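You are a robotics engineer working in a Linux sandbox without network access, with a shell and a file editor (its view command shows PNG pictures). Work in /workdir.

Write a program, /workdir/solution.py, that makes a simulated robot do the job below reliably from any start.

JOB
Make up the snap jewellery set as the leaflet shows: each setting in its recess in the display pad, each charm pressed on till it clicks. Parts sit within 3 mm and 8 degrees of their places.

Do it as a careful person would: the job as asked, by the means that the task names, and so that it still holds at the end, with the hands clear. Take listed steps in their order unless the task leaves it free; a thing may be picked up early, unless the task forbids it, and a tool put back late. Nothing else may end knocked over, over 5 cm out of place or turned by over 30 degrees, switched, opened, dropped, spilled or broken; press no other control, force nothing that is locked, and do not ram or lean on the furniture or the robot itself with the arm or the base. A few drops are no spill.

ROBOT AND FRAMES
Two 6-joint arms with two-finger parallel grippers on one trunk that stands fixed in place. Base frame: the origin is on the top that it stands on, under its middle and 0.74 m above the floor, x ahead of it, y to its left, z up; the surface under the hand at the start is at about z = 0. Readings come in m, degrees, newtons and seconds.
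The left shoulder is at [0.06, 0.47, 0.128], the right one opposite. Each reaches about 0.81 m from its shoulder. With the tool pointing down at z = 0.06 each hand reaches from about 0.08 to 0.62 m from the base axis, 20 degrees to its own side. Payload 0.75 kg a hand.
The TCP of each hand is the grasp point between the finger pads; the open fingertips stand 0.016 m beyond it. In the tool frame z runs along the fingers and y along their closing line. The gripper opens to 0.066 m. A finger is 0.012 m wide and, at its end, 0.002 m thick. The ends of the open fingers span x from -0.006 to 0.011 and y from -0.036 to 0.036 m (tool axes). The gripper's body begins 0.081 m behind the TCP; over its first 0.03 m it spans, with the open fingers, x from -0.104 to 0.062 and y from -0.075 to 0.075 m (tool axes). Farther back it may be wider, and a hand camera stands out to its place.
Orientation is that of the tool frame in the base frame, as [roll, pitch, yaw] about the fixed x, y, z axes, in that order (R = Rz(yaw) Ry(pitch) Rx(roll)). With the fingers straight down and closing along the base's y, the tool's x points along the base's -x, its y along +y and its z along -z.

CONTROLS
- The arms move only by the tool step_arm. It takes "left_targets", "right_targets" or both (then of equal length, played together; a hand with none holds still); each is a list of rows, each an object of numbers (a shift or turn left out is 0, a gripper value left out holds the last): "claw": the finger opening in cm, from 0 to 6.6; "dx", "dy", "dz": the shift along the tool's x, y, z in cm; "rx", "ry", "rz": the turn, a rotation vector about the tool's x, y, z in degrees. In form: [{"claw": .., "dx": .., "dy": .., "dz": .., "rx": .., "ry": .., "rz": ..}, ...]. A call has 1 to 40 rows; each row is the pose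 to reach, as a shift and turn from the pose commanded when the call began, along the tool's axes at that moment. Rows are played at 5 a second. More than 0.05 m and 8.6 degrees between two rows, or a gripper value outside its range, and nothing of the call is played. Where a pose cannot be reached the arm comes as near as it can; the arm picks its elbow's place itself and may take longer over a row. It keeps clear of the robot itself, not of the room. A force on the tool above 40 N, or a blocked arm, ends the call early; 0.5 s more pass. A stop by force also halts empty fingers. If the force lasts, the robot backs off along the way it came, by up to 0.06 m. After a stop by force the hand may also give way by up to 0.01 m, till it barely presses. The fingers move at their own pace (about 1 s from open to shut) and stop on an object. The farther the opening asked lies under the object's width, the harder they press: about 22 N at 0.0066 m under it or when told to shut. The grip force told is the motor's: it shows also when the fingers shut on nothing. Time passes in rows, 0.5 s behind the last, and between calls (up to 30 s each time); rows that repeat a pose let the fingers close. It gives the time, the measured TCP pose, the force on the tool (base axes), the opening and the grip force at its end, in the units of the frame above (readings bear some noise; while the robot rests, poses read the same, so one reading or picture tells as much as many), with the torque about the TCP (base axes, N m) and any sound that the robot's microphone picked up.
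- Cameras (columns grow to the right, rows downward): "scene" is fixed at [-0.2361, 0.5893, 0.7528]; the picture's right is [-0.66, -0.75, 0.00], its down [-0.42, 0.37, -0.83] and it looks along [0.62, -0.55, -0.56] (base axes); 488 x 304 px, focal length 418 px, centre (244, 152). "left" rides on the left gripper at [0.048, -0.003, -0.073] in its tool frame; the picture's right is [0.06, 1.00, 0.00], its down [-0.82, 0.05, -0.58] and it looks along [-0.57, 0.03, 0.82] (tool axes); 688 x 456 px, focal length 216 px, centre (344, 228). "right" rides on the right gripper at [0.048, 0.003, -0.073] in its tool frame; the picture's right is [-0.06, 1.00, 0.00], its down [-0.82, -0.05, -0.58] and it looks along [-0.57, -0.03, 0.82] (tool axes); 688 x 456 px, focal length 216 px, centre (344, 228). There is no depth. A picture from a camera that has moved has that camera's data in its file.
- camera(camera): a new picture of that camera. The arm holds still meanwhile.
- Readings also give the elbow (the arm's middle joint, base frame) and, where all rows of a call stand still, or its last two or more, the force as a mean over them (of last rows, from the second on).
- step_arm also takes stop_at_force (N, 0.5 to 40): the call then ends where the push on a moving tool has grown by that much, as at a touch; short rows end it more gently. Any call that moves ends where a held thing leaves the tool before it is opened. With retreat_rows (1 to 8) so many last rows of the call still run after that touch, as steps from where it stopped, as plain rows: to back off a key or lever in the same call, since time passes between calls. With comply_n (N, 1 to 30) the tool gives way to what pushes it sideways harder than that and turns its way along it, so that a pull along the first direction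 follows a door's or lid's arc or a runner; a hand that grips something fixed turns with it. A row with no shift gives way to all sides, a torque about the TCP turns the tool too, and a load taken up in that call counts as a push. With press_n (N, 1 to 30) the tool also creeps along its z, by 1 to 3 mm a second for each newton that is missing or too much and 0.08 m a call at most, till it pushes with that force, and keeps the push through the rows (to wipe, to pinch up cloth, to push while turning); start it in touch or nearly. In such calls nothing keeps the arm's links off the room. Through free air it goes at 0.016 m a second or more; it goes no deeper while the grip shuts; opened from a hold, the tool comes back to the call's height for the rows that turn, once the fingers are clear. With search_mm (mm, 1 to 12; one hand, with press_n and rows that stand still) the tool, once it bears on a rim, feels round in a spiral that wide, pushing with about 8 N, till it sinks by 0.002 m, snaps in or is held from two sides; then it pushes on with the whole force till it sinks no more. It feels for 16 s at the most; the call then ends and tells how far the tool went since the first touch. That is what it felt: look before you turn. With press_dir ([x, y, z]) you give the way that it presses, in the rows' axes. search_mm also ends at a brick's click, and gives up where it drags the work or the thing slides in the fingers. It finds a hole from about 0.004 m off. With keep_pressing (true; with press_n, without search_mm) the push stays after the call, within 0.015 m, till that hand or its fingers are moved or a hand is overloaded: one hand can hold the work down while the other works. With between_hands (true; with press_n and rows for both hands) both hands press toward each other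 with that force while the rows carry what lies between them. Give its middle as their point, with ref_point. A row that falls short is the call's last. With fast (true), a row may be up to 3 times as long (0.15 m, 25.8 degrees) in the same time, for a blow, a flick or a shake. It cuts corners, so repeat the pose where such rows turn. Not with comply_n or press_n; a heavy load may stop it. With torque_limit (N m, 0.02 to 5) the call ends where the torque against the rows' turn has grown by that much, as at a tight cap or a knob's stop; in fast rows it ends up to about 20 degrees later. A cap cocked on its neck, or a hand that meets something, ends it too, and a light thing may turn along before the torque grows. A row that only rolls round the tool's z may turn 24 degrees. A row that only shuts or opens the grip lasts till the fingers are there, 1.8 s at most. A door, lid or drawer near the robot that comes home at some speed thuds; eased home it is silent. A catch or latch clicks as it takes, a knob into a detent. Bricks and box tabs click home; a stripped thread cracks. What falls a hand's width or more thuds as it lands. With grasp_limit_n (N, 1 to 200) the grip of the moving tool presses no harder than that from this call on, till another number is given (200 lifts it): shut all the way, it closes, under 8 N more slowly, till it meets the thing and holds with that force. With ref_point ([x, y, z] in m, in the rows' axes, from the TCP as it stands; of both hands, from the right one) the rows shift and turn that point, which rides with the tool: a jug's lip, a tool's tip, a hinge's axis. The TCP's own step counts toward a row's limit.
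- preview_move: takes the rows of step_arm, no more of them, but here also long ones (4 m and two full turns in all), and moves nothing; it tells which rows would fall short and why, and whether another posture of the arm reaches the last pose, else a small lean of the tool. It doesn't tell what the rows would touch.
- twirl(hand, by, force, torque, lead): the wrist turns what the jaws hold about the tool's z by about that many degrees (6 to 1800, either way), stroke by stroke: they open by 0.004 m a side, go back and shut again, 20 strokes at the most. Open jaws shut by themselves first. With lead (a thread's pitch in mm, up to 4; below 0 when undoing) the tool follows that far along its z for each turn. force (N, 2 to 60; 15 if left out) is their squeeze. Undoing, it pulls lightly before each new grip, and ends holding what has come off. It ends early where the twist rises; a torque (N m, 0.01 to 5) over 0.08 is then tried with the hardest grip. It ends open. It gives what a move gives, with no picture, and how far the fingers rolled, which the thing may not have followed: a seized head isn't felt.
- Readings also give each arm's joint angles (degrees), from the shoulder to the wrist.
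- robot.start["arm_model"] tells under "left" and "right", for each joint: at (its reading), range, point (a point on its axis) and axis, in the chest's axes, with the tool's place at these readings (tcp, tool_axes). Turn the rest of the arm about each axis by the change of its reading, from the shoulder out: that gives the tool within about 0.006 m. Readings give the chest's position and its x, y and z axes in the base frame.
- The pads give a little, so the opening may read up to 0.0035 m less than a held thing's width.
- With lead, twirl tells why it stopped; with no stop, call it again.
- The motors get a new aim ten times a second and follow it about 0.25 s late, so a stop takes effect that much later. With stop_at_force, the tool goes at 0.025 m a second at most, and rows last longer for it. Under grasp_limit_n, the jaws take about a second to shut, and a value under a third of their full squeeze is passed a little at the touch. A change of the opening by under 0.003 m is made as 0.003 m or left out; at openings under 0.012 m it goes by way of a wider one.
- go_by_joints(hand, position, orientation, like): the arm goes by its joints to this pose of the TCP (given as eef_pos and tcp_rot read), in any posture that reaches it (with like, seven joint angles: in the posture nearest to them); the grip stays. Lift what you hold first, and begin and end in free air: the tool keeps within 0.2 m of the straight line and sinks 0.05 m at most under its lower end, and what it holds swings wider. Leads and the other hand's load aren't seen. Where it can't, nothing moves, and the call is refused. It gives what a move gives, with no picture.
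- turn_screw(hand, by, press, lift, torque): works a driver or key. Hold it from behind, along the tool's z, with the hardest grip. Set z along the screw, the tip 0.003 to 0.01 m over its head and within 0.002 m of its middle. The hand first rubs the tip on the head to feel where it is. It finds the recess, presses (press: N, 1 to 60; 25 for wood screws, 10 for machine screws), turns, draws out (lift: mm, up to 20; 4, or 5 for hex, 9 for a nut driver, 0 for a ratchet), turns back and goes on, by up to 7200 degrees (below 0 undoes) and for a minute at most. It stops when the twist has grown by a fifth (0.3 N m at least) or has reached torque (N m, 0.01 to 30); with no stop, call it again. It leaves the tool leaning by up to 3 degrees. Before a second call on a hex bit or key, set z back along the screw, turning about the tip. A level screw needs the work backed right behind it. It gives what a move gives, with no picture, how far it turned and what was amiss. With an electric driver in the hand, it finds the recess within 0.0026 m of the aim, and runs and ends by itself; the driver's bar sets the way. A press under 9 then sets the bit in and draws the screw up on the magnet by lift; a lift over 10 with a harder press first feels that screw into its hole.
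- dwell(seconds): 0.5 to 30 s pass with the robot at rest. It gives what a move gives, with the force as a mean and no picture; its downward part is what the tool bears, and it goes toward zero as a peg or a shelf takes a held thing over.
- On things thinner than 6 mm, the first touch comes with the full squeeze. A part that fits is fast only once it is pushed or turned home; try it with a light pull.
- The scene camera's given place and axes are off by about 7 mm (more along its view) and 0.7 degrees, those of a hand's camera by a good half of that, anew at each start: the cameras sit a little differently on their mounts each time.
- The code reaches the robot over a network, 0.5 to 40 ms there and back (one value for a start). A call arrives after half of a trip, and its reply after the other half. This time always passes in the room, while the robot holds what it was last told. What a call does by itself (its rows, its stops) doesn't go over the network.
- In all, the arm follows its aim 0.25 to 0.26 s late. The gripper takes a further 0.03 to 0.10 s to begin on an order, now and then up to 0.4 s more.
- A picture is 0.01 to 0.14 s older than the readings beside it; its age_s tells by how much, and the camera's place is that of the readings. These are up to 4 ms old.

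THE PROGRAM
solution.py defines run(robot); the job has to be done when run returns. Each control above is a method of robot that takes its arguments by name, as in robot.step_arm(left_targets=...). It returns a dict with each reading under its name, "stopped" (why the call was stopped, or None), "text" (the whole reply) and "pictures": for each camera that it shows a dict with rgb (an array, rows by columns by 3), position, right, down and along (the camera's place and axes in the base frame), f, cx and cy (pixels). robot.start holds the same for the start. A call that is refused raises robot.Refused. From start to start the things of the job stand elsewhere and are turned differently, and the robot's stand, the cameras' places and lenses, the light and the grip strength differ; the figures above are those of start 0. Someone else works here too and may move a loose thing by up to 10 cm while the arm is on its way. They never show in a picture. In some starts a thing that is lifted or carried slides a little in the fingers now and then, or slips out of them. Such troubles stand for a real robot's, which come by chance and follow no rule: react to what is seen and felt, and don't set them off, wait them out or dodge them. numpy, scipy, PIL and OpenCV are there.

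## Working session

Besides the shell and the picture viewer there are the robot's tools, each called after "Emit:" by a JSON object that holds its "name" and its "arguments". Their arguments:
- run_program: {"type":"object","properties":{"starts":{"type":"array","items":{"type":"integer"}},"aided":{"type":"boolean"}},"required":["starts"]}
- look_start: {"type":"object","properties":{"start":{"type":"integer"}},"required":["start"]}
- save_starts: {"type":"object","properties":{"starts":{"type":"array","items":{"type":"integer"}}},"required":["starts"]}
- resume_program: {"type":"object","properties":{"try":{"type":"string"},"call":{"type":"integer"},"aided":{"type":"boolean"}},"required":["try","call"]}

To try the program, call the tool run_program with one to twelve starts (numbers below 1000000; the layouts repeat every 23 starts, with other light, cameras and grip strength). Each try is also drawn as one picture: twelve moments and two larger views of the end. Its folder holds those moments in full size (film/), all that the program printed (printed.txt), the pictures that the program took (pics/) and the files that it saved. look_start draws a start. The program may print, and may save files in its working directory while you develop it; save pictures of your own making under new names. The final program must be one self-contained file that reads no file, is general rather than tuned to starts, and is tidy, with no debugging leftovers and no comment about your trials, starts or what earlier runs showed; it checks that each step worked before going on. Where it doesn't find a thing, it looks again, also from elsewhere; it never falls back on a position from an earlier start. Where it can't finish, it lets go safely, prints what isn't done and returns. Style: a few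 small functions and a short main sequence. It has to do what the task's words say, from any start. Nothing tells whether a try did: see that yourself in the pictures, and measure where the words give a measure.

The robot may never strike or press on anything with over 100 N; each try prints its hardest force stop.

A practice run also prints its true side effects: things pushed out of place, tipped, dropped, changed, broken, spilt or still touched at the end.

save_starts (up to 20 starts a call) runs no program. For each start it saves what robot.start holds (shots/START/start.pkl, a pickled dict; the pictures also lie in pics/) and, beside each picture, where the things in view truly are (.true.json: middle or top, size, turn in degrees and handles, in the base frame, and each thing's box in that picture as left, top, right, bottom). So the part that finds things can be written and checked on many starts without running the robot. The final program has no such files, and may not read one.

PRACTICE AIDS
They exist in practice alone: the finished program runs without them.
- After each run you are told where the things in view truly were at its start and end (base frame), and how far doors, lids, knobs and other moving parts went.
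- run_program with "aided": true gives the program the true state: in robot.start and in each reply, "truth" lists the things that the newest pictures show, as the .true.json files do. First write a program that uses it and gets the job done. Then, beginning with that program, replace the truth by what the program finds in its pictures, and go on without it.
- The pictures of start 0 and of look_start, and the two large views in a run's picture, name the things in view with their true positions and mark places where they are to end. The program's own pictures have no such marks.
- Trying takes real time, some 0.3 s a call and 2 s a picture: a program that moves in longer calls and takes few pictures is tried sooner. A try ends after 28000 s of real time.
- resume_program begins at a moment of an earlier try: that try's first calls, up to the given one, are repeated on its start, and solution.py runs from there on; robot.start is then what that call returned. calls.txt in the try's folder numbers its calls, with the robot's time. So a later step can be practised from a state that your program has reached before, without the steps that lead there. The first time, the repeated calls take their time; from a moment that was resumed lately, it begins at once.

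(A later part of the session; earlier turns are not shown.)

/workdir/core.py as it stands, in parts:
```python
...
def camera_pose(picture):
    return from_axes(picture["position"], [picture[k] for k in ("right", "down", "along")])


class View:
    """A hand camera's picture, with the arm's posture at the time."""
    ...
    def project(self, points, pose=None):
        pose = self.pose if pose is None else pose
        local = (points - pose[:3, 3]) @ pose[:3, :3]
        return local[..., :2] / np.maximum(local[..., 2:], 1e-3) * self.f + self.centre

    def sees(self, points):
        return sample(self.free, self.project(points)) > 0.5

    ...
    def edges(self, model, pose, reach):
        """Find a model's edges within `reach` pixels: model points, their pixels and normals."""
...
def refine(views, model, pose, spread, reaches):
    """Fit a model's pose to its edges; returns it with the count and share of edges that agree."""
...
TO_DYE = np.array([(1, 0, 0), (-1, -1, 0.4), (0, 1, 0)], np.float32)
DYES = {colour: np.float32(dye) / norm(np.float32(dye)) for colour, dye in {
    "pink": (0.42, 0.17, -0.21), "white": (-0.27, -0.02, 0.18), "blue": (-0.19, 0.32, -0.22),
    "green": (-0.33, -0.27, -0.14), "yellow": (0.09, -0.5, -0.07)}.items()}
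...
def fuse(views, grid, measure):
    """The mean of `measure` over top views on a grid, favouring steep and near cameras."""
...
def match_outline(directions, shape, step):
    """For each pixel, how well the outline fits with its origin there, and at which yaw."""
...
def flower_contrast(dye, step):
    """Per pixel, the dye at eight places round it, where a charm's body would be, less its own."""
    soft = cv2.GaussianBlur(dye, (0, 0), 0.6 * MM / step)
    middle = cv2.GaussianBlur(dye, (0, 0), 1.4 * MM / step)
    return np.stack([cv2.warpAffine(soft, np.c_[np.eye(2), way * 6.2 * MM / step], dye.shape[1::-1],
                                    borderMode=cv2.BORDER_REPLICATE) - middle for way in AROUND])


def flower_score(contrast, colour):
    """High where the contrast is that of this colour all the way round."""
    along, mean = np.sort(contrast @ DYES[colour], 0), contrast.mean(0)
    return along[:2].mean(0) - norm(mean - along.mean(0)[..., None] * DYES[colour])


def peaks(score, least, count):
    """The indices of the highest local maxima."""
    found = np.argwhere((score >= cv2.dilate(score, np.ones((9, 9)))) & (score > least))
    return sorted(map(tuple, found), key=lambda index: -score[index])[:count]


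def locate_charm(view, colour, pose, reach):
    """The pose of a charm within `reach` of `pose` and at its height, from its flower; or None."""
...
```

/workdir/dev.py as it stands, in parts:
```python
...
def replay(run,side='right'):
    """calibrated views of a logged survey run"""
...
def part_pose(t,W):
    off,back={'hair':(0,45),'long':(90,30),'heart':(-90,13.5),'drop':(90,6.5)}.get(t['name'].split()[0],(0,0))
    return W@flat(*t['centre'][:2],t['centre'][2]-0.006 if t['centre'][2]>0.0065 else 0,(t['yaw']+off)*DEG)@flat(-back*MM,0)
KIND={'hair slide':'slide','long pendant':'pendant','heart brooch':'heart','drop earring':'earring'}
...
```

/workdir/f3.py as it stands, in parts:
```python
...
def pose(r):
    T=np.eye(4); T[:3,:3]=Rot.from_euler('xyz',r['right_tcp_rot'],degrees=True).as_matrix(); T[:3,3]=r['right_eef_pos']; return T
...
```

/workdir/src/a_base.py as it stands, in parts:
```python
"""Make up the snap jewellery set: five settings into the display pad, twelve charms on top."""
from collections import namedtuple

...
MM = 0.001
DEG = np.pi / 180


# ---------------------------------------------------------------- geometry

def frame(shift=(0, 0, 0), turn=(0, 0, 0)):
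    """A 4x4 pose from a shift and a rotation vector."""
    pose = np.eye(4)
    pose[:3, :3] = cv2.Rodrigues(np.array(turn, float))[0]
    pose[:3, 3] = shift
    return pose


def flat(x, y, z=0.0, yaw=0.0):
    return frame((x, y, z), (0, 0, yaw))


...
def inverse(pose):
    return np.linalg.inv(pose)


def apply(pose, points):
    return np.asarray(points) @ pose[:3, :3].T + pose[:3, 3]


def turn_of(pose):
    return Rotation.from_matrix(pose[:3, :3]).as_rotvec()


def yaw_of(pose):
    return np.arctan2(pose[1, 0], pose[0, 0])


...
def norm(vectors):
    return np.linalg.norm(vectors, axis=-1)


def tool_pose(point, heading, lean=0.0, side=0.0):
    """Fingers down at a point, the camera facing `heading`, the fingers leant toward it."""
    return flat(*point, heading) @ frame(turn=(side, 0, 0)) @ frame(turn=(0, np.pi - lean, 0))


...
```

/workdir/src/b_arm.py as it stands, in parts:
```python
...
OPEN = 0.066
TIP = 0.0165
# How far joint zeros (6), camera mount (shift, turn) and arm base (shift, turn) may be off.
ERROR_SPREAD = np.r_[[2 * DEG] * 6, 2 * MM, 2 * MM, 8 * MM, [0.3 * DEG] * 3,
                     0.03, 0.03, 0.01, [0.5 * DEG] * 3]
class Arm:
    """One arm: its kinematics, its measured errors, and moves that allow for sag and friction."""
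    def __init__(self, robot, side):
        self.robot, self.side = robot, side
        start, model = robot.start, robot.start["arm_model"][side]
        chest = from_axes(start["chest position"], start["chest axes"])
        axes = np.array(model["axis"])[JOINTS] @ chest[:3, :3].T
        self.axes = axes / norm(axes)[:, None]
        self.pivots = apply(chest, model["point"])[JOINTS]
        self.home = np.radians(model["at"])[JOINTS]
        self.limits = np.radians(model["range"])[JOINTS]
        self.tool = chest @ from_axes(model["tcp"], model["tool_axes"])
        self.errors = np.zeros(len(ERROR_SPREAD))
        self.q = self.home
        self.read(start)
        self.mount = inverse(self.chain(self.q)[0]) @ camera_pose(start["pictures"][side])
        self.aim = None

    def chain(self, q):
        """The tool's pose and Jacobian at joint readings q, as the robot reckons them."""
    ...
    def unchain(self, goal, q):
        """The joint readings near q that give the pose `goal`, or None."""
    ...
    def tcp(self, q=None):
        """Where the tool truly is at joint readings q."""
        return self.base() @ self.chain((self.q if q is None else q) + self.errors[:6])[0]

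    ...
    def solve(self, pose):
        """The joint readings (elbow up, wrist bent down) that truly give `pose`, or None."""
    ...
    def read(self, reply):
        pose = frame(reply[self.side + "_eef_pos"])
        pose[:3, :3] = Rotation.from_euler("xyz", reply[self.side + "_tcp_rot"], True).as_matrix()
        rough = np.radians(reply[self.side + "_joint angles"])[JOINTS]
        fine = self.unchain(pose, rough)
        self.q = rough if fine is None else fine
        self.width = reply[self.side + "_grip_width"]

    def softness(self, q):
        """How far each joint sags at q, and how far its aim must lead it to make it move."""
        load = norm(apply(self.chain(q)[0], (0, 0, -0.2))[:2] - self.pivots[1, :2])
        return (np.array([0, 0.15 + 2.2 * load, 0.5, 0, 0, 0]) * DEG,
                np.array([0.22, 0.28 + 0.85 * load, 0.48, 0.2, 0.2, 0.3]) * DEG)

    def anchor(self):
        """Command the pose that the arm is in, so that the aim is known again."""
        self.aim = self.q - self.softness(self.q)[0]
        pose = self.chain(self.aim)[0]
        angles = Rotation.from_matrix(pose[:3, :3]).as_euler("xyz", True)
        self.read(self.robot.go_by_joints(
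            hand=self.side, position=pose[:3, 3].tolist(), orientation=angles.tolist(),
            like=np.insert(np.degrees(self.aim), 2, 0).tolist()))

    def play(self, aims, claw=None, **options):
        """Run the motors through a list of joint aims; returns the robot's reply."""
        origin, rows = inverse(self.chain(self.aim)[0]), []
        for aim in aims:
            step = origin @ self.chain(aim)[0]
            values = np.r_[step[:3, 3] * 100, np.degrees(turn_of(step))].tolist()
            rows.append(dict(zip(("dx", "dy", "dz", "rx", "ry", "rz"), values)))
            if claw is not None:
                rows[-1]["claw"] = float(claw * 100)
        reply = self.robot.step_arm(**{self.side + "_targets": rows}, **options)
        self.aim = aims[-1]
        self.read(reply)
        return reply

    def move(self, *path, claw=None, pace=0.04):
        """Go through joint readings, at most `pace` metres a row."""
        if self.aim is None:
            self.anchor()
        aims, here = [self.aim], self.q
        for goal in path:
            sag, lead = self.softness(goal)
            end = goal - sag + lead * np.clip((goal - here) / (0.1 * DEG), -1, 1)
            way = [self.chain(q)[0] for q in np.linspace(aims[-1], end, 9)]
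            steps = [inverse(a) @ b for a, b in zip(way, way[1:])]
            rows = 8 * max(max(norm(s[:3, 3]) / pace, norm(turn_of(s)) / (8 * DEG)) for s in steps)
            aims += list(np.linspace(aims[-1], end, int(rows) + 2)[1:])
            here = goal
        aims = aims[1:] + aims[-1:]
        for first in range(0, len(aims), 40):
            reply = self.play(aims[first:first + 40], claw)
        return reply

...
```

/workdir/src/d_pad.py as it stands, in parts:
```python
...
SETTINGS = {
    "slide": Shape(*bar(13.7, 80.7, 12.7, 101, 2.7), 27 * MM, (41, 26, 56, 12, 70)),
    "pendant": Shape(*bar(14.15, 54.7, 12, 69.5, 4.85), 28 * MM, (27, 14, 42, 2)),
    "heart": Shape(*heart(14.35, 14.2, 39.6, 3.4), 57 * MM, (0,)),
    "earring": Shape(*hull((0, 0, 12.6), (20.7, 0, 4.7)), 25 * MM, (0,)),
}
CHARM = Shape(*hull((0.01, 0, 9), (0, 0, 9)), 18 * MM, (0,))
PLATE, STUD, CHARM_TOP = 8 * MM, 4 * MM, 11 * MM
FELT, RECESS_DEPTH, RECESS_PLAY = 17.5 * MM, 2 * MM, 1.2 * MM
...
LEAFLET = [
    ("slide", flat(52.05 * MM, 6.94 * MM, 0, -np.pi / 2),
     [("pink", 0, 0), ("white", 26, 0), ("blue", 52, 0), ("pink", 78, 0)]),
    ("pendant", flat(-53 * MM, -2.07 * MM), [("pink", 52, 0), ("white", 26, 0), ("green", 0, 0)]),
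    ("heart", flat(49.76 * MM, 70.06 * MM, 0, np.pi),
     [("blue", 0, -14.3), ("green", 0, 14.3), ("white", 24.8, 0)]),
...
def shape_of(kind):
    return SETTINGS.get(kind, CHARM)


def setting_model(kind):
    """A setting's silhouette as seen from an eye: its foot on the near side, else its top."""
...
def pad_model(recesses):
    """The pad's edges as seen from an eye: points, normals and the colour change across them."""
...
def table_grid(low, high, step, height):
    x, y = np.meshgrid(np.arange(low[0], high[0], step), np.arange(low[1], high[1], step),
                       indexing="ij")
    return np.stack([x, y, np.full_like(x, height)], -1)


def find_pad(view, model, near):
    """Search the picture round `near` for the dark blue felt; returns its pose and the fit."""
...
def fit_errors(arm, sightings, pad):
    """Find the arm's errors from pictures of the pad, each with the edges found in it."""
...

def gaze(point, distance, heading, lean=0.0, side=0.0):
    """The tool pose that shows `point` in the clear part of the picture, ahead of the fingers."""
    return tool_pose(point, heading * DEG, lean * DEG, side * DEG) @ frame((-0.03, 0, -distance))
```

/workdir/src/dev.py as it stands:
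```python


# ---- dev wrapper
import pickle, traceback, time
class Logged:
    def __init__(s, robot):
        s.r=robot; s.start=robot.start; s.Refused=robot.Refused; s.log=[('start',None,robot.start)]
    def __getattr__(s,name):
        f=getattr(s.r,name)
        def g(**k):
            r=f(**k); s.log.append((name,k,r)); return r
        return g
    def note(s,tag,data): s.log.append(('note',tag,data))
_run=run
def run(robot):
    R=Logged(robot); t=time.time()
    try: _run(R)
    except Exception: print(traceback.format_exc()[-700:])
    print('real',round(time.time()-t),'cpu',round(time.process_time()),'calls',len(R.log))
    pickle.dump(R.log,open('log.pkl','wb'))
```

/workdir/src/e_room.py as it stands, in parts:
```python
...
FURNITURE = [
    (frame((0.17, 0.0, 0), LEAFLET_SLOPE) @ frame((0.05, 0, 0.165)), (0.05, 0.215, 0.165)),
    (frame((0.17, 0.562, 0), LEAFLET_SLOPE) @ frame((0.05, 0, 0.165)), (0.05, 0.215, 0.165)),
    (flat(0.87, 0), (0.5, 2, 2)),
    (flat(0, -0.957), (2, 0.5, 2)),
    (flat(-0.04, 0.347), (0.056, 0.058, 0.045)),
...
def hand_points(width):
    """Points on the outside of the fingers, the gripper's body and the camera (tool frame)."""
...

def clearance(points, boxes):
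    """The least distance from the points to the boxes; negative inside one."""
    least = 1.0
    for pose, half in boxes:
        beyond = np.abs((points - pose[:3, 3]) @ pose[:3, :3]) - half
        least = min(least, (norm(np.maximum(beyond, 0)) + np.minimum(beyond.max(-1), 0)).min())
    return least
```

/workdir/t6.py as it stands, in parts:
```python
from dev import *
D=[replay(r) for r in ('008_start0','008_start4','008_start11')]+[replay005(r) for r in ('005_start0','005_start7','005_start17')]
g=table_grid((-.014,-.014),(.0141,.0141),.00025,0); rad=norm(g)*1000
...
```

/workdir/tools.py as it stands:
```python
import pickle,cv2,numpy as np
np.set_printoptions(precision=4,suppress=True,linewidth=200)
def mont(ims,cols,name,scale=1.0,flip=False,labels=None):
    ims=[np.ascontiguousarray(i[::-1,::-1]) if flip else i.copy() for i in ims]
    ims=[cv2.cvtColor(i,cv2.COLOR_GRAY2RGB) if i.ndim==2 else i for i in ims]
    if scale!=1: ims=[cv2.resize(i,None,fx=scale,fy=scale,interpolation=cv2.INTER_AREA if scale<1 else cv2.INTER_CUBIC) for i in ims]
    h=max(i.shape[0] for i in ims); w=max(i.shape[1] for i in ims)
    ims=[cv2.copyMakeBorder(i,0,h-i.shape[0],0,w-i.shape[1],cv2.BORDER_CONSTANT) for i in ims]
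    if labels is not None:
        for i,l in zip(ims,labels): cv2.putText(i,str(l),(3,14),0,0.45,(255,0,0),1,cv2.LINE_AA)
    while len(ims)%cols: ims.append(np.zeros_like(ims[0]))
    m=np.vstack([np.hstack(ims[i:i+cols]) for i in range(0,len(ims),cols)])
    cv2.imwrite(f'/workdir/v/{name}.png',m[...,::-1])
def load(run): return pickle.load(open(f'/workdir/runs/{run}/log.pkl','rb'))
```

View /workdir/v/a.png

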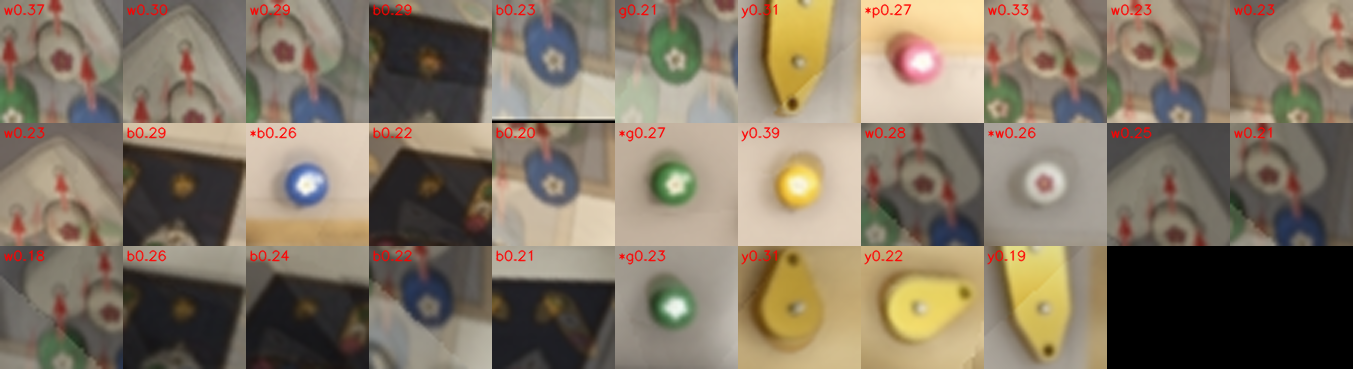

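```bash
cd /workdir && cat > t9.py <<'E'
from dev import *
A,pad,V,T,W=replay('008_start4'); c=apply(W,(0.06,-0.47,0))
vs=[v for v in V if v.sees(np.array([c+(.1,0,0),c+(.07,.07,0)])).all()]
ims=[]
for v in vs[:4]:
    im=(255*(v.rgb/255)**.55).astype(np.uint8)
    a=np.radians(22.5+45*np.arange(9))
    for z,r,col in ((0,.11,(255,0,0)),(.02,.11,(0,255,0)),(.08,.07,(0,0,255))):
        cv2.polylines(im,[v.project(apply(W,np.c_[.06+r*np.cos(a),-.47+r*np.sin(a),z+0*a])).round().astype(np.int32)],False,col,1)
    ims.append(im[:230])
mont(ims,2,'a',1)
E
python t9.py
```

```text
guessed pad [ 0.275 -0.188]
```

View /workdir/v/a.png

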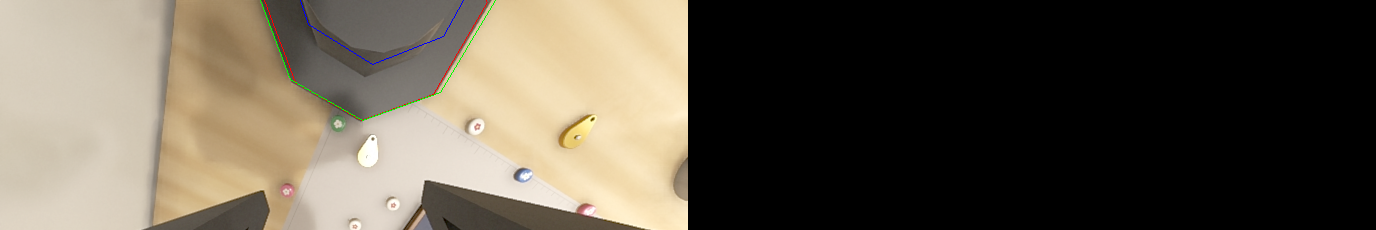

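```bash
cd /workdir && cat > t9.py <<'E'
from dev import *
ims=[]
for run,idx in (('008_start11',(16,17)),('008_start4',(16,17))):
  A,pad,V,T,W=replay(run)
  for i in idx:
    v=V[i]; im=(255*(v.rgb/255)**.7).astype(np.uint8); a=np.radians(15*np.arange(25))
    for z,r,col in ((0,.05,(255,0,0)),(.1,.05,(0,255,0)),(.2,.05,(0,0,255))):
        cv2.polylines(im,[v.project(apply(W,np.c_[r*np.cos(a),r*np.sin(a),z+0*a])).round().astype(np.int32)],False,col,1)
    ims.append(im[:330]); print(v.pose[:3,3].round(2))
mont(ims,2,'a',.85)
E
python t9.py
```

```text
[ 0.12 -0.19  0.24]
[ 0.06 -0.28  0.26]
guessed pad [ 0.275 -0.188]
[ 0.02 -0.22  0.24]
[ 0.13 -0.21  0.29]
```

View /workdir/v/a.png

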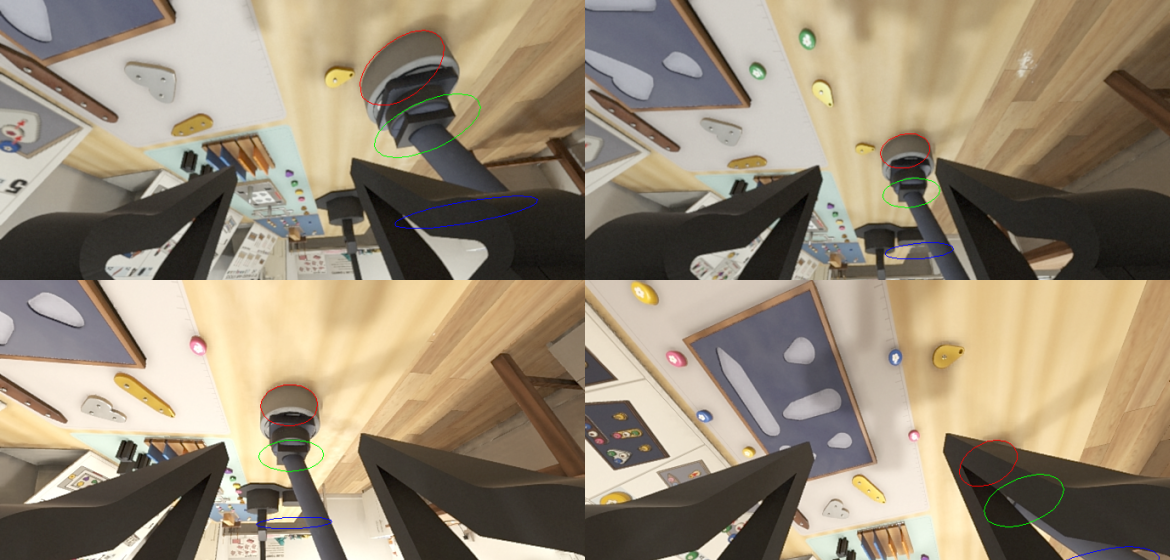

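```bash
cd /workdir && python - <<'E'
s=open('src/a_base.py').read()
s=s.replace('''DEG = np.pi / 180

''','''DEG = np.pi / 180


class Mishap(Exception):
    """A step did not work out, so the part has to be found and tried again."""

''')
s=s.replace('''def tool_pose(''','''def raised(pose, height):
    return frame((0, 0, height)) @ pose


def level(pose, height):
    return flat(pose[0, 3], pose[1, 3], height, yaw_of(pose))


def tool_pose(''')
open('src/a_base.py','w').write(s)

s=open('src/b_arm.py').read()
s=s.replace('''        self.aim = None

    def chain''','''        self.aim, self.anchored = self.q - self.softness(self.q)[0], False

    def chain''')
a=s.index('    def anchor(self)')
s=s[:a]+'''    def anchor(self):
        """In free air, command the pose that the arm is in, so that its aim is known exactly."""
        self.aim = self.q - self.softness(self.q)[0]
        pose = self.chain(self.aim)[0]
        angles = Rotation.from_matrix(pose[:3, :3]).as_euler("xyz", True)
        self.read(self.robot.go_by_joints(
            hand=self.side, position=pose[:3, 3].tolist(), orientation=angles.tolist(),
            like=np.insert(np.degrees(self.aim), 2, 0).tolist()))
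        self.anchored = True

    def rows(self, aims, claw=None):
        origin, rows = inverse(self.chain(self.aim)[0]), []
        for aim in aims:
            step = origin @ self.chain(aim)[0]
            values = np.r_[step[:3, 3] * 100, np.degrees(turn_of(step))].tolist()
            rows.append(dict(zip(("dx", "dy", "dz", "rx", "ry", "rz"), values)))
            if claw is not None:
                rows[-1]["claw"] = float(min(claw, OPEN) * 100)
        return {self.side + "_targets": rows}

    def play(self, aims, claw=None):
        """Run the motors through a list of joint aims; returns the robot's reply."""
        reply = self.robot.step_arm(**self.rows(aims, claw))
        self.aim = aims[-1]
        self.read(reply)
        if reply["stopped"]:
            self.aim, self.anchored = self.q - self.softness(self.q)[0], False
            raise Mishap("the move was stopped: " + reply["stopped"])
        return reply

    def move(self, *path, claw=None, pace=0.04):
        """Go through postures, at most `pace` metres a row, and come to rest at the last."""
        corners = [self.aim]
        for here, goal in zip((self.q, *path), path):
            sag, lead = self.softness(goal)
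            corners.append(goal - sag + lead * np.clip((goal - here) / (0.2 * DEG), -1, 1))
        way = np.vstack([np.linspace(a, b, 6, endpoint=False) for a, b in zip(corners, corners[1:])]
                        + [corners[-1]])
        poses = [self.chain(q)[0] for q in way]
        steps = [inverse(a) @ b for a, b in zip(poses, poses[1:])]
        time = np.cumsum([0] + [max(norm(s[:3, 3]) / pace, norm(turn_of(s)) / (8 * DEG), 1e-6)
                                for s in steps])
        ticks = np.linspace(0, time[-1], int(time[-1]) + 2)[1:]
        aims = list(np.transpose([np.interp(ticks, time, joint) for joint in way.T]))
        aims += [corners[-1]] * 2
        for first in range(0, len(aims), 40):
            self.play(aims[first:first + 40], claw)

    def grip(self, claw):
        """Let the joints rest where they are, then set the fingers."""
        rest = self.q - self.softness(self.q)[0]
        self.play([rest])
        self.play([rest] * 3, claw)

    def landing(self, point):
        """The posture that brings the TCP to `point` by the shoulder and two wrist joints alone."""
        q, free = self.q.copy(), [1, 3, 4]
        for _ in range(3):
            jacobian = self.base()[:3, :3] @ self.chain(q + self.errors[:6])[1][:3]
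            q[free] += np.linalg.solve(jacobian[:, free], point - self.tcp(q)[:3, 3])
        return q

    def line_up(self, pose, height, tolerance, claw=None):
        """Stand `height` above a pose so that lowering the shoulder alone lands on it.

        The joints stick and slip, so the wrist, whose slips are the shortest, is sent back
        and brought up again until it happens to rest within `tolerance`.
        """
        above = self.solve(pose)
        if above is None:
            raise Mishap("the place is out of reach")
        above[1] += height / self.chain(above)[1][2, 1]
        self.move(above, claw=claw, pace=0.015)
        for _ in range(10):
            miss = (self.landing(pose[:3, 3]) - self.q) * (0, 0, 0, 1, 1, 0)
            miss[5] = turn_of(inverse(self.tcp(self.landing(pose[:3, 3]))) @ pose)[2]
            way = np.sign(miss) * (np.abs(miss) * (0, 0, 0, 0.2, 0.2, 0.05) > tolerance)
            if not way.any():
                break
            aim = self.q - self.softness(self.q)[0] + way * (np.abs(miss) + 0.05 * DEG)
            back = aim - way * np.maximum(np.abs(miss), 0.8 * DEG)
            self.play([back, back, aim, aim, aim])

    def lower(self, point, push=0.0):
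        """Lower the shoulder till the TCP is at `point`, aiming `push` metres deeper still."""
        sag, lead = self.softness(self.q)
        aim = self.q - sag
        aim[1] += self.landing(point - (0, 0, push))[1] - self.q[1] + lead[1]
        return self.play(list(np.linspace(self.q - sag, aim, 6)[1:]) + [aim] * 2)

    def press(self, depth):
        """Aim `depth` deeper, sharing it among the joints so that the push stays vertical."""
        jacobian = self.chain(self.q)[1]
        give = jacobian[2] / STIFFNESS
        aim = self.aim - give * depth / (jacobian[2] @ give)
        return self.play([(self.aim + aim) / 2, aim, aim, aim])

    def look(self):
        picture = self.robot.camera(camera=self.side)["pictures"][self.side]
        fine = self.unchain(camera_pose(picture) @ inverse(self.mount), self.q)
        self.q = self.q if fine is None else fine
        return View(self, picture)


'''
s=s.replace("TIP = 0.0165\n","PADS = np.array([1.5, 0, 16.5]) * MM  # the middle of the fingertips' ends, in the tool frame\nSTIFFNESS = np.array([1, 2, 1.5, 1, 1, 1])  # of the joints, relative to each other\n")
s=s.replace("np.array([0.22, 0.28 + 0.85 * load, 0.48, 0.2, 0.2, 0.3])","np.array([0.22, 0.3 + 0.55 * load, 0.48, 0.12, 0.12, 0.22])").replace("0.15 + 2.2 * load","0.1 + 2.0 * load")
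open('src/b_arm.py','w').write(s)

s=open('src/d_pad.py').read()
s=s[:s.index('def gaze(')]
open('src/d_pad.py','w').write(s)

s=open('src/e_room.py').read()
s=s[:s.index('def clearance(')]+'''def octagon(centre, apothem, height):
    return [(flat(centre[0], centre[1], 0, k * np.pi / 4), (apothem, 0.414 * apothem, height))
            for k in range(4)]


def robot_boxes(arms):
    """The robot's own stand and the feet of its arms."""
    base = arms[0].base()
    boxes = octagon(base[:, 3], 0.053, 0.04)
    boxes += [(base, (0.04, 0.04, 0.1)), (base @ flat(-0.04, 0), (0.065, 0.025, 1))]
    for arm in arms:
        centre = apply(base, arm.pivots[1])
        boxes += octagon(centre, 0.102, 0.015) + octagon(centre, 0.072, 0.08)
        boxes += octagon(centre, 0.055, 0.17)
    return boxes


def distances(points, boxes):
    """How far each point is from the nearest of the boxes; negative inside one."""
    least = np.ones(np.shape(points)[:-1])
    for pose, half in boxes:
        beyond = np.abs((points - pose[:3, 3]) @ pose[:3, :3]) - half
        least = np.minimum(least, norm(np.maximum(beyond, 0)) + np.minimum(beyond.max(-1), 0))
    return least


def clearance(poses, points, boxes):
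    """How near the tool's points come to the boxes over several poses."""
    return distances(np.vstack([apply(pose, points) for pose in poses]), boxes).min()


'''
open('src/e_room.py','w').write(s)
E
cat > src/g_bench.py <<'E'
# ---------------------------------------------------------------- what lies where

ON_BENCH = (3 * MM, 3 * MM, 1e-5, 1e-5, 1e-5, 0.08)
SURVEY = [(-0.13, -0.27), (0.03, -0.27), (0.17, -0.27), (0.12, -0.04), (0.17, 0.22), (0.03, 0.26),
          (-0.02, 0.14), (-0.18, 0.22), (-0.27, 0.1), (-0.13, -0.03), (-0.28, -0.1)]


class Thing:
    """A setting or a charm (known by its colour), with the pose of its underside."""

    def __init__(self, kind, pose):
        self.kind, self.pose, self.shape = kind, pose, shape_of(kind)

    def rim(self):
        return apply(self.pose, self.shape.points)

    def box(self):
        low, high = self.shape.points.min(0), self.shape.points.max(0) + (0, 0, PLATE + STUD)
        return self.pose @ frame((low + high) / 2), (high - low) / 2


class Bench:
    """The pad, the furniture round it, and the parts that are loose or already mounted."""

    def __init__(self, pad, arms):
        self.pad, self.floor = pad, raised(pad, -FELT)
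        self.furniture = [(self.floor @ pose, half) for pose, half in FURNITURE] + robot_boxes(arms)
        self.loose, self.mounted = [], []
        self.empty = list(LEAFLET)
        self.wanted = Counter(kind for kind, _, _ in LEAFLET)
        self.wanted.update(colour for _, _, charms in LEAFLET for colour, _, _ in charms)

    def boxes(self, but=()):
        """Everything that the hand must not touch, the bench top aside."""
        return (self.furniture + [(self.pad @ frame((0, 0, -0.01)), (0.0865, 0.1165, 0.0105))]
                + [thing.box() for thing in self.loose + self.mounted if thing not in but])

    def scan(self, views):
        """Find the loose parts in these pictures; those that they do not cover stay as known."""
        step = 1.4 * MM
        grid = table_grid(self.floor[:2, 3] - (0.45, 0.45), self.floor[:2, 3] + (0.28, 0.41), step, 0)
        free = distances(grid + (0, 0, 5 * MM), self.boxes(but=self.loose)) > 2 * MM
        found = []

        def claim(thing):
            found.append(thing)
            middle = thing.rim().mean(0)
            outline = (middle + 1.15 * (thing.rim() - middle) - grid[0, 0])[:, 1::-1] / step
            inside = np.zeros(free.shape, np.uint8)
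            cv2.fillConvexPoly(inside, cv2.convexHull(outline.round().astype(np.int32)), 1)
            free[cv2.dilate(inside, np.ones((3, 3))) > 0] = False

        directions = fuse(views, grid + (0, 0, PLATE), edge_directions).astype(np.float32)
        for kind, shape in SETTINGS.items():
            for _ in range(self.wanted[kind]):
                score, yaw = match_outline(directions * free[..., None], shape, step)
                for index in peaks(score * free, 0.68, 1):
                    claim(Thing(kind, flat(*grid[index], yaw[index])))
                    found[-1].score = score[index]
        contrast = flower_contrast(fuse(views, grid + (0, 0, CHARM_TOP), lambda t: t @ TO_DYE), step)
        for colour in DYES:
            score = flower_score(contrast, colour) * free
            for index in peaks(score, 0.12, self.wanted[colour]):
                claim(Thing(colour, flat(*grid[index])))
                found[-1].score = score[index]
        for thing in self.loose:
            covered = any(view.sees(thing.rim()).all() for view in views)
            if not covered and sum(t.kind == thing.kind for t in found) < self.wanted[thing.kind]:
                found.append(thing)
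        self.loose = found


E
sed -i 's/from collections import namedtuple/from collections import Counter, namedtuple/' src/a_base.py
cat > src/h_job.py <<'E'
# ---------------------------------------------------------------- moving about

TUCKED = np.array([0, -5, 100, 0, 85, 0]) * DEG
HOVER = 0.06
BENCH_TOP = (frame((0, 0, -1)), (2, 2, 1))
# Looks at the pad that bring out an arm's errors: distance, roll, sideways lean, forward lean.
CALIBRATION = [(0.16, 35, 0, 0), (0.12, 95, 0, 0), (0.12, 0, 0, 22), (0.12, 0, 22, 0),
               (0.1, 0, 0, -13), (0.12, 0, -22, 0), (0.12, -85, 0, 0), (0.07, -25, 0, 0)]


def travel(arm, bench, goal, load=None, claw=None):
    """Go to a posture, rising and drawing in on the way as far as it takes to stay clear."""
    if goal is None:
        raise Mishap("the place is out of reach")
    if not arm.anchored:
        arm.anchor()
    points, boxes = hand_points(max(arm.width, claw or 0)), bench.boxes() + [BENCH_TOP]
    if load is not None:
        points = np.vstack([points, apply(load.held, load.shape.points[::4])])
    ends = clearance([arm.tcp(), arm.tcp(goal)], points, boxes)
    t = np.linspace(0, 1, 21)[1:, None]
    line = arm.q + (3 * t ** 2 - 2 * t ** 3) * (goal - arm.q)
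    bow = np.sqrt(4 * t * (1 - t)) * (TUCKED - line) * (0, 1, 1, 1, 1, 0)
    routes = []
    for share in (0, 0.1, 0.2, 0.35, 0.5, 0.75, 1):
        path = line + share * bow
        routes.append((clearance([arm.tcp(q) for q in path], points, boxes), path))
        if routes[-1][0] > min(0.025, ends - 3 * MM):
            break
    path = max(routes, key=lambda route: route[0])[1]
    arm.move(*path, claw=claw, pace=0.04 if load is None else 0.025)
    if np.abs(arm.q - goal).max() > 3 * DEG:
        arm.aim, arm.anchored = arm.q - arm.softness(arm.q)[0], False
        raise Mishap("the arm fell short")


def back_off(arm, distance=HOVER):
    """Draw the hand back along its fingers, as far as the arm can."""
    for share in (1, 0.6, 0.3):
        goal = arm.solve(arm.tcp() @ frame((0, 0, -distance * share)))
        if goal is not None:
            return arm.move(goal, pace=0.015)


def park(arm, bench):
    travel(arm, bench, TUCKED, claw=OPEN)


def viewpoint(arm, bench, point, distance, roll=0, side=0, lean=0):
    """A posture that shows `point` ahead of the fingers, leant as little as will do; or None."""
    x, y, _ = point - apply(arm.base(), arm.pivots[1])
    for extra in (0, 8, -8, 16, -16, 24, -24, 32, 40, 48):
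        pose = (tool_pose(point, np.arctan2(y, x), (lean + extra) * DEG, side * DEG)
                @ flat(0, 0, 0, roll * DEG) @ frame((-0.03, 0, -distance)))
        if clearance([pose], hand_points(OPEN), bench.boxes() + [BENCH_TOP]) > 0.03:
            q = arm.solve(pose)
            if q is not None:
                return q
    return None


def look_from(arm, bench, postures):
    """Pictures from those of the postures that the arm can take."""
    views = []
    for q in postures:
        if q is not None:
            try:
                travel(arm, bench, q, claw=OPEN)
                views.append(arm.look())
            except Mishap:
                continue
    return views


def sight_pad(view, bench):
    """The pad's pose in this picture, tracked from where it was or searched for; or None."""
    model = pad_model(bench.empty)
    pose, count, share = refine([view], model, bench.pad, [0.03] * 3 + [0.1] * 3, (14, 9, 6, 4, 2))
    if share < 0.6:
        pose, count, share = find_pad(view, model, bench.pad)
    return pose if share > 0.6 and count > 120 else None


def calibrate(arm, bench, distance_added=0.0):
    """Measure the arm's errors from looks at the pad."""
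    sightings = []
    for distance, roll, side, lean in [(0.24, 0, 0, 0)] + CALIBRATION:
        q = viewpoint(arm, bench, bench.pad[:3, 3], distance + distance_added, roll, side, lean)
        for view in look_from(arm, bench, [q]):
            pose = sight_pad(view, bench)
            if pose is not None:
                sightings.append((view, view.edges(pad_model(bench.empty), pose, 2)))
                miss = fit_errors(arm, sightings, bench.pad)
    arm.calibrated = len(sightings) >= 5 and miss < 0.6
    print("calib", arm.side, len(sightings), round(miss, 2))
    return arm.calibrated


def survey(arm, bench, points, roll=0):
    postures = [viewpoint(arm, bench, point, 0.22, roll, lean=-8) for point in points]
    views = look_from(arm, bench, postures)
    if views:
        bench.scan(views)


# ---------------------------------------------------------------- picking up and putting down

def grip_pose(thing, along, heading, lean):
    """The tool's pose in a part's frame, with the fingertips just clear of what it lies on."""
    height = (3.5 if thing.shape is CHARM else 2.5) * MM + 5 * MM * abs(np.sin(lean))
    return tool_pose((along, 0, height), heading, lean) @ frame(-PADS)


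def opening(thing):
    return min(OPEN, thing.shape.width + 14 * MM)


def room_at(arm, pose, width, boxes):
    """The clearance for coming down to a tool pose, up to 12 mm; -1 if it is out of reach."""
    hover = pose @ frame((0, 0, -HOVER))
    room = min(clearance([pose, raised(pose, 0.015)], hand_points(width), boxes),
               clearance([hover], hand_points(OPEN), boxes), 12 * MM)
    low = clearance([pose], hand_points(width)[18:hand_points(0).shape[0] // 2], [BENCH_TOP])
    if room < 0 or low < 8 * MM or arm.solve(pose) is None or arm.solve(hover) is None:
        return -1
    return room


def plan_grip(arms, bench, thing):
    """The best arm and grip for a part: upright, roomy, and by the right arm where possible."""
    round_part = thing.shape is CHARM
    headings = np.arange(0, 2 * np.pi, 15 * DEG if round_part else np.pi)
    options = [(abs(lean) + 3 * rank + 20 * (arm.side == "left"), arm, along, heading, lean)
               for arm in arms for rank, along in enumerate(thing.shape.grips)
               for heading in headings for lean in (0, 7, -7, 14, -14, 22, -22, 30, -30, 38, -38)]
    boxes, best = bench.boxes(but=[thing]), (np.inf,)
    for cost, arm, along, heading, lean in sorted(options, key=lambda option: option[0]):
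        if cost > best[0]:
            break
        grip = grip_pose(thing, along * MM, heading, lean * DEG)
        pose = thing.pose @ grip
        room = room_at(arm, pose, opening(thing), boxes)
        if room > 0:
            cost += 3 * (12 - room / MM) + 0.5 * abs(arm.solve(pose)[5])
            best = min(best, (cost, arm, grip, lean), key=lambda option: option[0])
    if len(best) == 1:
        raise Mishap("no way to grip it")
    return best[1:]


def sight(view, thing, pose, spread=ON_BENCH):
    """A part's exact pose in a close picture, given roughly; None if it is not there."""
    if thing.shape is CHARM:
        return locate_charm(view, thing.kind, pose, 7 * MM)
    pose, count, share = refine([view], setting_model(thing.kind), pose, spread, (6, 4, 3, 2))
    print("   sight", thing.kind, count, round(share, 2))
    return pose if share > 0.45 and count > 8 else None


def pick_up(arm, bench, thing, grip):
    """Take a loose part off the bench and note how it sits in the hand."""
    travel(arm, bench, arm.solve(thing.pose @ grip @ frame((0, 0, -HOVER))), claw=OPEN)
    pose = sight(arm.look(), thing, thing.pose)
    if pose is None:
        raise Mishap("it is no longer there")
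    thing.pose = pose
    arm.line_up(pose @ grip, 0.016, 1.2 * MM, claw=opening(thing))
    arm.lower((pose @ grip)[:3, 3])
    arm.grip(0)
    if not -4 * MM < arm.width - thing.shape.width < 2 * MM:
        raise Mishap("the fingers did not close on it")
    view = arm.look()
    held = inverse(view.tcp) @ pose
    held[1, 3] = 0
    pose = sight(view, thing, level(view.tcp @ held, pose[2, 3]))
    if pose is None:
        raise Mishap("it does not show between the fingers")
    thing.held = inverse(view.tcp) @ pose
    bench.loose.remove(thing)
    back_off(arm)


def check_hold(view, thing):
    """See whether the part has shifted in the fingers."""
    pose = sight(view, thing, view.tcp @ thing.held, (3 * MM, 0.3 * MM, 0.4 * MM, 0.005, 0.05, 0.005))
    if pose is None or view.width < thing.shape.width - 4 * MM:
        raise Mishap("it slipped in the fingers")
    thing.held = inverse(view.tcp) @ pose


def let_go(arm, thing):
    arm.grip(thing.shape.width + 9 * MM)
    back_off(arm)


def staging_place(arm, right, bench, thing):
    """A free place near by where this arm can leave the part for an upright grip of the right."""
    spots = apply(bench.floor, table_grid((-0.22, -0.32), (0.14, 0.27), 0.02, 0).reshape(-1, 3))
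    boxes = bench.boxes()
    reach = norm((spots - apply(right.base(), right.pivots[1]))[:, :2])
    spots = spots[(reach > 0.25) & (reach < 0.54) & (distances(spots, boxes) > 0.025)]
    spots = spots[np.argsort(norm(spots - thing.pose[:3, 3]))]
    along = thing.shape.grips[0] * MM
    for gap in (0.02, 0.008):
        for spot in spots:
            for turn in (0, 30, -30, 60, -60, 90, -90):
                pose = flat(*spot, yaw_of(thing.pose) + turn * DEG) @ flat(-along, 0)
                if (distances(apply(pose, thing.shape.points), boxes).min() > gap
                        and room_at(arm, pose @ inverse(thing.held), opening(thing), boxes) > gap / 2
                        and any(room_at(right, pose @ grip_pose(thing, along, heading, 0),
                                        opening(thing), boxes) > gap / 2 for heading in (0, np.pi))):
                    return pose
    raise Mishap("no free place to put it down")


def put_down(arm, bench, thing, pose):
    """Leave the held part on the bench."""
    travel(arm, bench, arm.solve(pose @ inverse(thing.held) @ frame((0, 0, -HOVER))), thing)
    check_hold(arm.look(), thing)
    goal = pose @ inverse(thing.held)
    arm.line_up(goal, 0.016, 2 * MM)
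    arm.lower(goal[:3, 3], push=1 * MM)
    thing.pose = level(arm.tcp() @ thing.held, 0)
    bench.loose.append(thing)
    let_go(arm, thing)


def fetch(arms, bench, kind):
    """Get a part of this kind into the right hand, by way of a better place if it lies badly."""
    right = arms[0]
    for _ in range(3):
        things = [thing for thing in bench.loose if thing.kind == kind]
        if not things:
            raise Mishap("it was not found")
        thing = min(things, key=lambda t: norm((t.pose - bench.pad)[:2, 3]))
        arm, grip, lean = plan_grip(arms, bench, thing)
        print(kind, arm.side, lean, thing.pose[:2, 3].round(3))
        if arm is not right:
            park(right, bench)
            if not arm.calibrated and not calibrate(arm, bench, 0.05):
                raise Mishap("the left camera did not find the pad")
        pick_up(arm, bench, thing, grip)
        if arm is right and abs(lean) < 15:
            return thing
        put_down(arm, bench, thing, staging_place(arm, right, bench, thing))
        if arm is not right:
            park(arm, bench)
    raise Mishap("it could not be brought within reach")


# ---------------------------------------------------------------- the assembly

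def track_pad(view, bench):
    """Bring the pad's place, and that of what is mounted on it, up to date."""
    pose, count, share = refine([view], pad_model(bench.empty), bench.pad,
                                (3 * MM, 3 * MM, 1e-5, 1e-5, 1e-5, 0.02), (6, 3, 2))
    print("   pad", count, round(share, 2), ((pose - bench.pad)[:2, 3] / MM).round(1))
    if share < 0.4 or count < 40:
        raise Mishap("the pad is not where it was")
    for thing in bench.mounted:
        thing.pose = pose @ inverse(bench.pad) @ thing.pose
    bench.pad = pose


def seat_setting(arm, bench, thing, recess):
    """Lay the held setting into its recess and see that it lies there."""
    def seat():
        return bench.pad @ raised(recess[1], -RECESS_DEPTH)
    travel(arm, bench, arm.solve(raised(seat() @ inverse(thing.held), 0.045)), thing)
    view = arm.look()
    track_pad(view, bench)
    check_hold(view, thing)
    goal = seat() @ inverse(thing.held)
    arm.line_up(goal, 8 * MM, 0.45 * MM)
    arm.lower(goal[:3, 3], push=2 * MM)
    print("   down", ((arm.tcp() - goal)[:3, 3] / MM).round(1))
    thing.pose = seat()
    let_go(arm, thing)
    bench.empty = [other for other in bench.empty if other is not recess]
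    bench.mounted.append(thing)
    bench.wanted[thing.kind] -= 1
    view, = look_from(arm, bench, [viewpoint(arm, bench, thing.rim().mean(0), 0.08)])
    track_pad(view, bench)
    pose = sight(view, thing, seat())
    if pose is not None:
        off = inverse(seat()) @ pose
        print("   seated", (off[:3, 3] / MM).round(1), round(yaw_of(off) / DEG, 1))
        thing.pose = pose


def set_up(robot):
    """Clear the left arm away, find the pad, measure the right arm against it, find the parts."""
    arms = right, left = Arm(robot, "right"), Arm(robot, "left")
    bench = Bench(flat(0.33, -0.2, FELT), arms)
    if left.tcp()[1, 3] < 0.3:
        park(left, bench)
    view, = look_from(right, bench, [viewpoint(right, bench, bench.pad[:3, 3], 0.26, 45)])
    pose = sight_pad(view, bench)
    pad = flat(pose[0, 3], pose[1, 3], FELT, 0 if abs(yaw_of(pose)) < 7 * DEG else yaw_of(pose))
    fit_errors(right, [(view, view.edges(pad_model(LEAFLET), pose, 2))], pad)
    calibrate(right, Bench(pad, arms))
    bench = Bench(pad, arms)
    survey(right, bench, apply(bench.floor, [(x, y, 0) for x, y in SURVEY]))
    return arms, bench


E
python - <<'E'
s=open('/workdir/src/b_arm.py').read()
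s=s.replace("        self.errors = np.zeros(len(ERROR_SPREAD))\n","        self.errors, self.calibrated = np.zeros(len(ERROR_SPREAD)), False\n")
open('/workdir/src/b_arm.py','w').write(s)
s=open('/workdir/src/dev.py').read()
s=s.replace("_run=run\n","""_look=Arm.look
def _logged_look(self):
    import sys
    v=_look(self); f=sys._getframe(1); tag=f.f_code.co_name
    if tag=='look_from': tag=f.f_back.f_code.co_name
    self.robot.note(tag,(v.q,v.width,self.errors.copy())); return v
Arm.look=_logged_look
_run=run
""")
open('/workdir/src/dev.py','w').write(s)
E
cat > x_phys.py <<'E'
def say(arm,tag,r,point):
    print('   ',tag,((arm.tcp()[:3,3]-point)*1000).round(1),'F',r['right_contact_force'],r['right_grip_force'],r['stopped'] or '',[l for l in r['text'].split('\n') if not l.startswith(('left','right','chest','clock'))] or '')
    return 'click' in r['text']
def run(robot):
    arms,bench=set_up(robot); R=arms[0]; robot.note('calib',(R.errors,bench.pad))
    print([(t.kind,round(float(t.score),2)) for t in bench.loose])
    for rec in LEAFLET[1:3]:
        seat_setting(R,bench,fetch(arms,bench,rec[0]),rec)
    k=0
    for rec,setting in zip(LEAFLET[1:3],bench.mounted[:]):
        for colour,x,y in rec[2]:
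            t=fetch(arms,bench,colour); off=[(0,0),(1,0),(0,1.5),(-1.5,0),(2.5,0),(0,-2.5)][k]; k+=1
            heading=0
            t.held=t.held@flat(0,0,0,yaw_of(inverse(t.held))+np.pi)
            def goal(): return level(setting.pose@flat(x*MM,y*MM),FELT-RECESS_DEPTH+PLATE)@flat(0,0,0,heading-yaw_of(setting.pose))@inverse(t.held)
            travel(R,bench,R.solve(raised(goal(),0.04)@frame((-0.025,0,0))),t); v=R.look(); track_pad(v,bench); h0=t.held; check_hold(v,t)
            p=sight(v,setting,setting.pose,(MM,MM,1e-5,1e-5,1e-5,.02)); print('   held',((t.held-h0)[:3,3]/MM).round(1),(t.held[:3,3]/MM).round(1),'set',None if p is None else ((p-setting.pose)[:2,3]/MM).round(1))
            if p is not None: setting.pose=p
            G=goal(); P=G[:3,3].copy(); G[:2,3]+=np.array(off)*MM
            R.line_up(G,9*MM,0.45*MM); r=R.lower(G[:3,3],2*MM); c=say(R,'down',r,P)
            if R.tcp()[2,3]-P[2]>2*MM and k>4:
                r=robot.step_arm(right_targets=[{}]*3,press_n=12,search_mm=4); R.read(r); R.anchored=False; c=say(R,'search',r,P)
            for i in range(5):
                if c: break
                c=say(R,'push',R.press(4*MM),P)
            R.look(); t.pose=goal()@t.held; bench.mounted.append(t); bench.wanted[colour]-=1
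            R.grip(0.027); back_off(R,0.025)
            if not R.anchored: R.anchor()
            if not c:
                R.grip(0); G=tool_pose(t.pose[:3,3]+(0,0,CHARM_TOP),0)@frame(-PADS); R.line_up(G,8*MM,1*MM); c=say(R,'top',R.lower(G[:3,3],2*MM),G[:3,3])
                for i in range(7):
                    if c: break
                    r=R.press(4*MM); c=say(R,'push',r,G[:3,3])
                    if r['right_contact_force'][2]>31: break
                R.grip(0)
            back_off(R,0.04)
    look_from(R,bench,[viewpoint(R,bench,bench.pad[:3,3],0.12)])
E
./build.sh x_phys.py; cat > t7.py <<'E'
from dev import *
import sys
for run in sys.argv[1:]:
    A,pad,V,T,W=replay(run); V=[v for v in V if v.tag=='survey']; t0=time.time(); Lf=Arm(A.robot,'left')
    B=Bench(pad,[A,Lf]); B.scan(V); print(run,round(time.time()-t0,1),len(B.loose))
    for t in B.loose:
        d=min([norm((part_pose(x,W)-t.pose)[:2,3]) for x in T if KIND.get(x['name'],x['name'].split()[0])==t.kind]); t0=time.time()
        try: a,g,l=plan_grip([A,Lf],B,t); s=f'{a.side[0]}{l}'
        except Mishap: s='NONE'
        print(f'{t.kind[:4]} {t.score:.2f} {d*1000:.0f}mm {s} {time.time()-t0:.1f}s',end=' | ')
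    print()
E
python t7.py 008_start0 008_start4 008_start11
```

```text
008_start0 11.1 17
slid 0.93 2mm r22 0.3s | pend 0.89 1mm l-7 0.9s | hear 0.84 0mm r0 0.3s | earr 0.85 1mm r0 0.0s | earr 0.84 1mm r7 0.1s | pink 0.46 1mm r0 0.4s | pink 0.42 2mm r7 0.6s | pink 0.32 1mm r0 0.3s | whit 0.52 1mm r-14 0.9s | whit 0.46 1mm r-7 0.5s | whit 0.42 1mm r0 0.3s | blue 0.38 1mm r-7 0.5s | blue 0.35 1mm r0 0.3s | gree 0.39 1mm r0 0.3s | gree 0.33 1mm r0 0.3s | yell 0.59 0mm r0 0.3s | yell 0.40 0mm r0 0.3s | 
guessed pad [ 0.275 -0.188]
008_start4 12.3 17
slid 0.92 1mm r0 0.0s | pend 0.90 2mm r0 0.0s | hear 0.87 1mm r0 0.0s | earr 0.93 2mm r-14 0.1s | earr 0.89 1mm r0 0.0s | pink 0.41 1mm r0 0.5s | pink 0.40 1mm r0 0.5s | pink 0.25 1mm r0 0.5s | whit 0.38 2mm r-7 0.7s | whit 0.30 2mm r0 0.4s | whit 0.16 2mm r0 0.4s | blue 0.36 2mm r0 0.3s | blue 0.25 1mm r0 0.3s | gree 0.32 2mm r-22 2.7s | gree 0.25 2mm r0 0.4s | yell 0.38 201mm r0 0.4s | yell 0.29 2mm r0 0.4s | 
008_start11 13.4 16
slid 0.90 2mm r0 0.0s | pend 0.94 1mm r0 0.7s | hear 0.86 1mm r0 0.2s | earr 0.84 1mm r0 0.0s | earr 0.79 1mm r-14 0.1s | pink 0.51 1mm r0 0.5s | pink 0.44 1mm r-7 0.7s | pink 0.31 1mm r0 0.5s | whit 0.26 0mm r0 0.4s | whit 0.12 3mm r-22 1.2s | blue 0.29 1mm r0 0.3s | blue 0.29 0mm r0 0.3s | gree 0.30 1mm r0 0.4s | gree 0.19 1mm r0 0.4s | yell 0.48 1mm r-14 0.7s | yell 0.43 1mm r0 0.3s | 
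```

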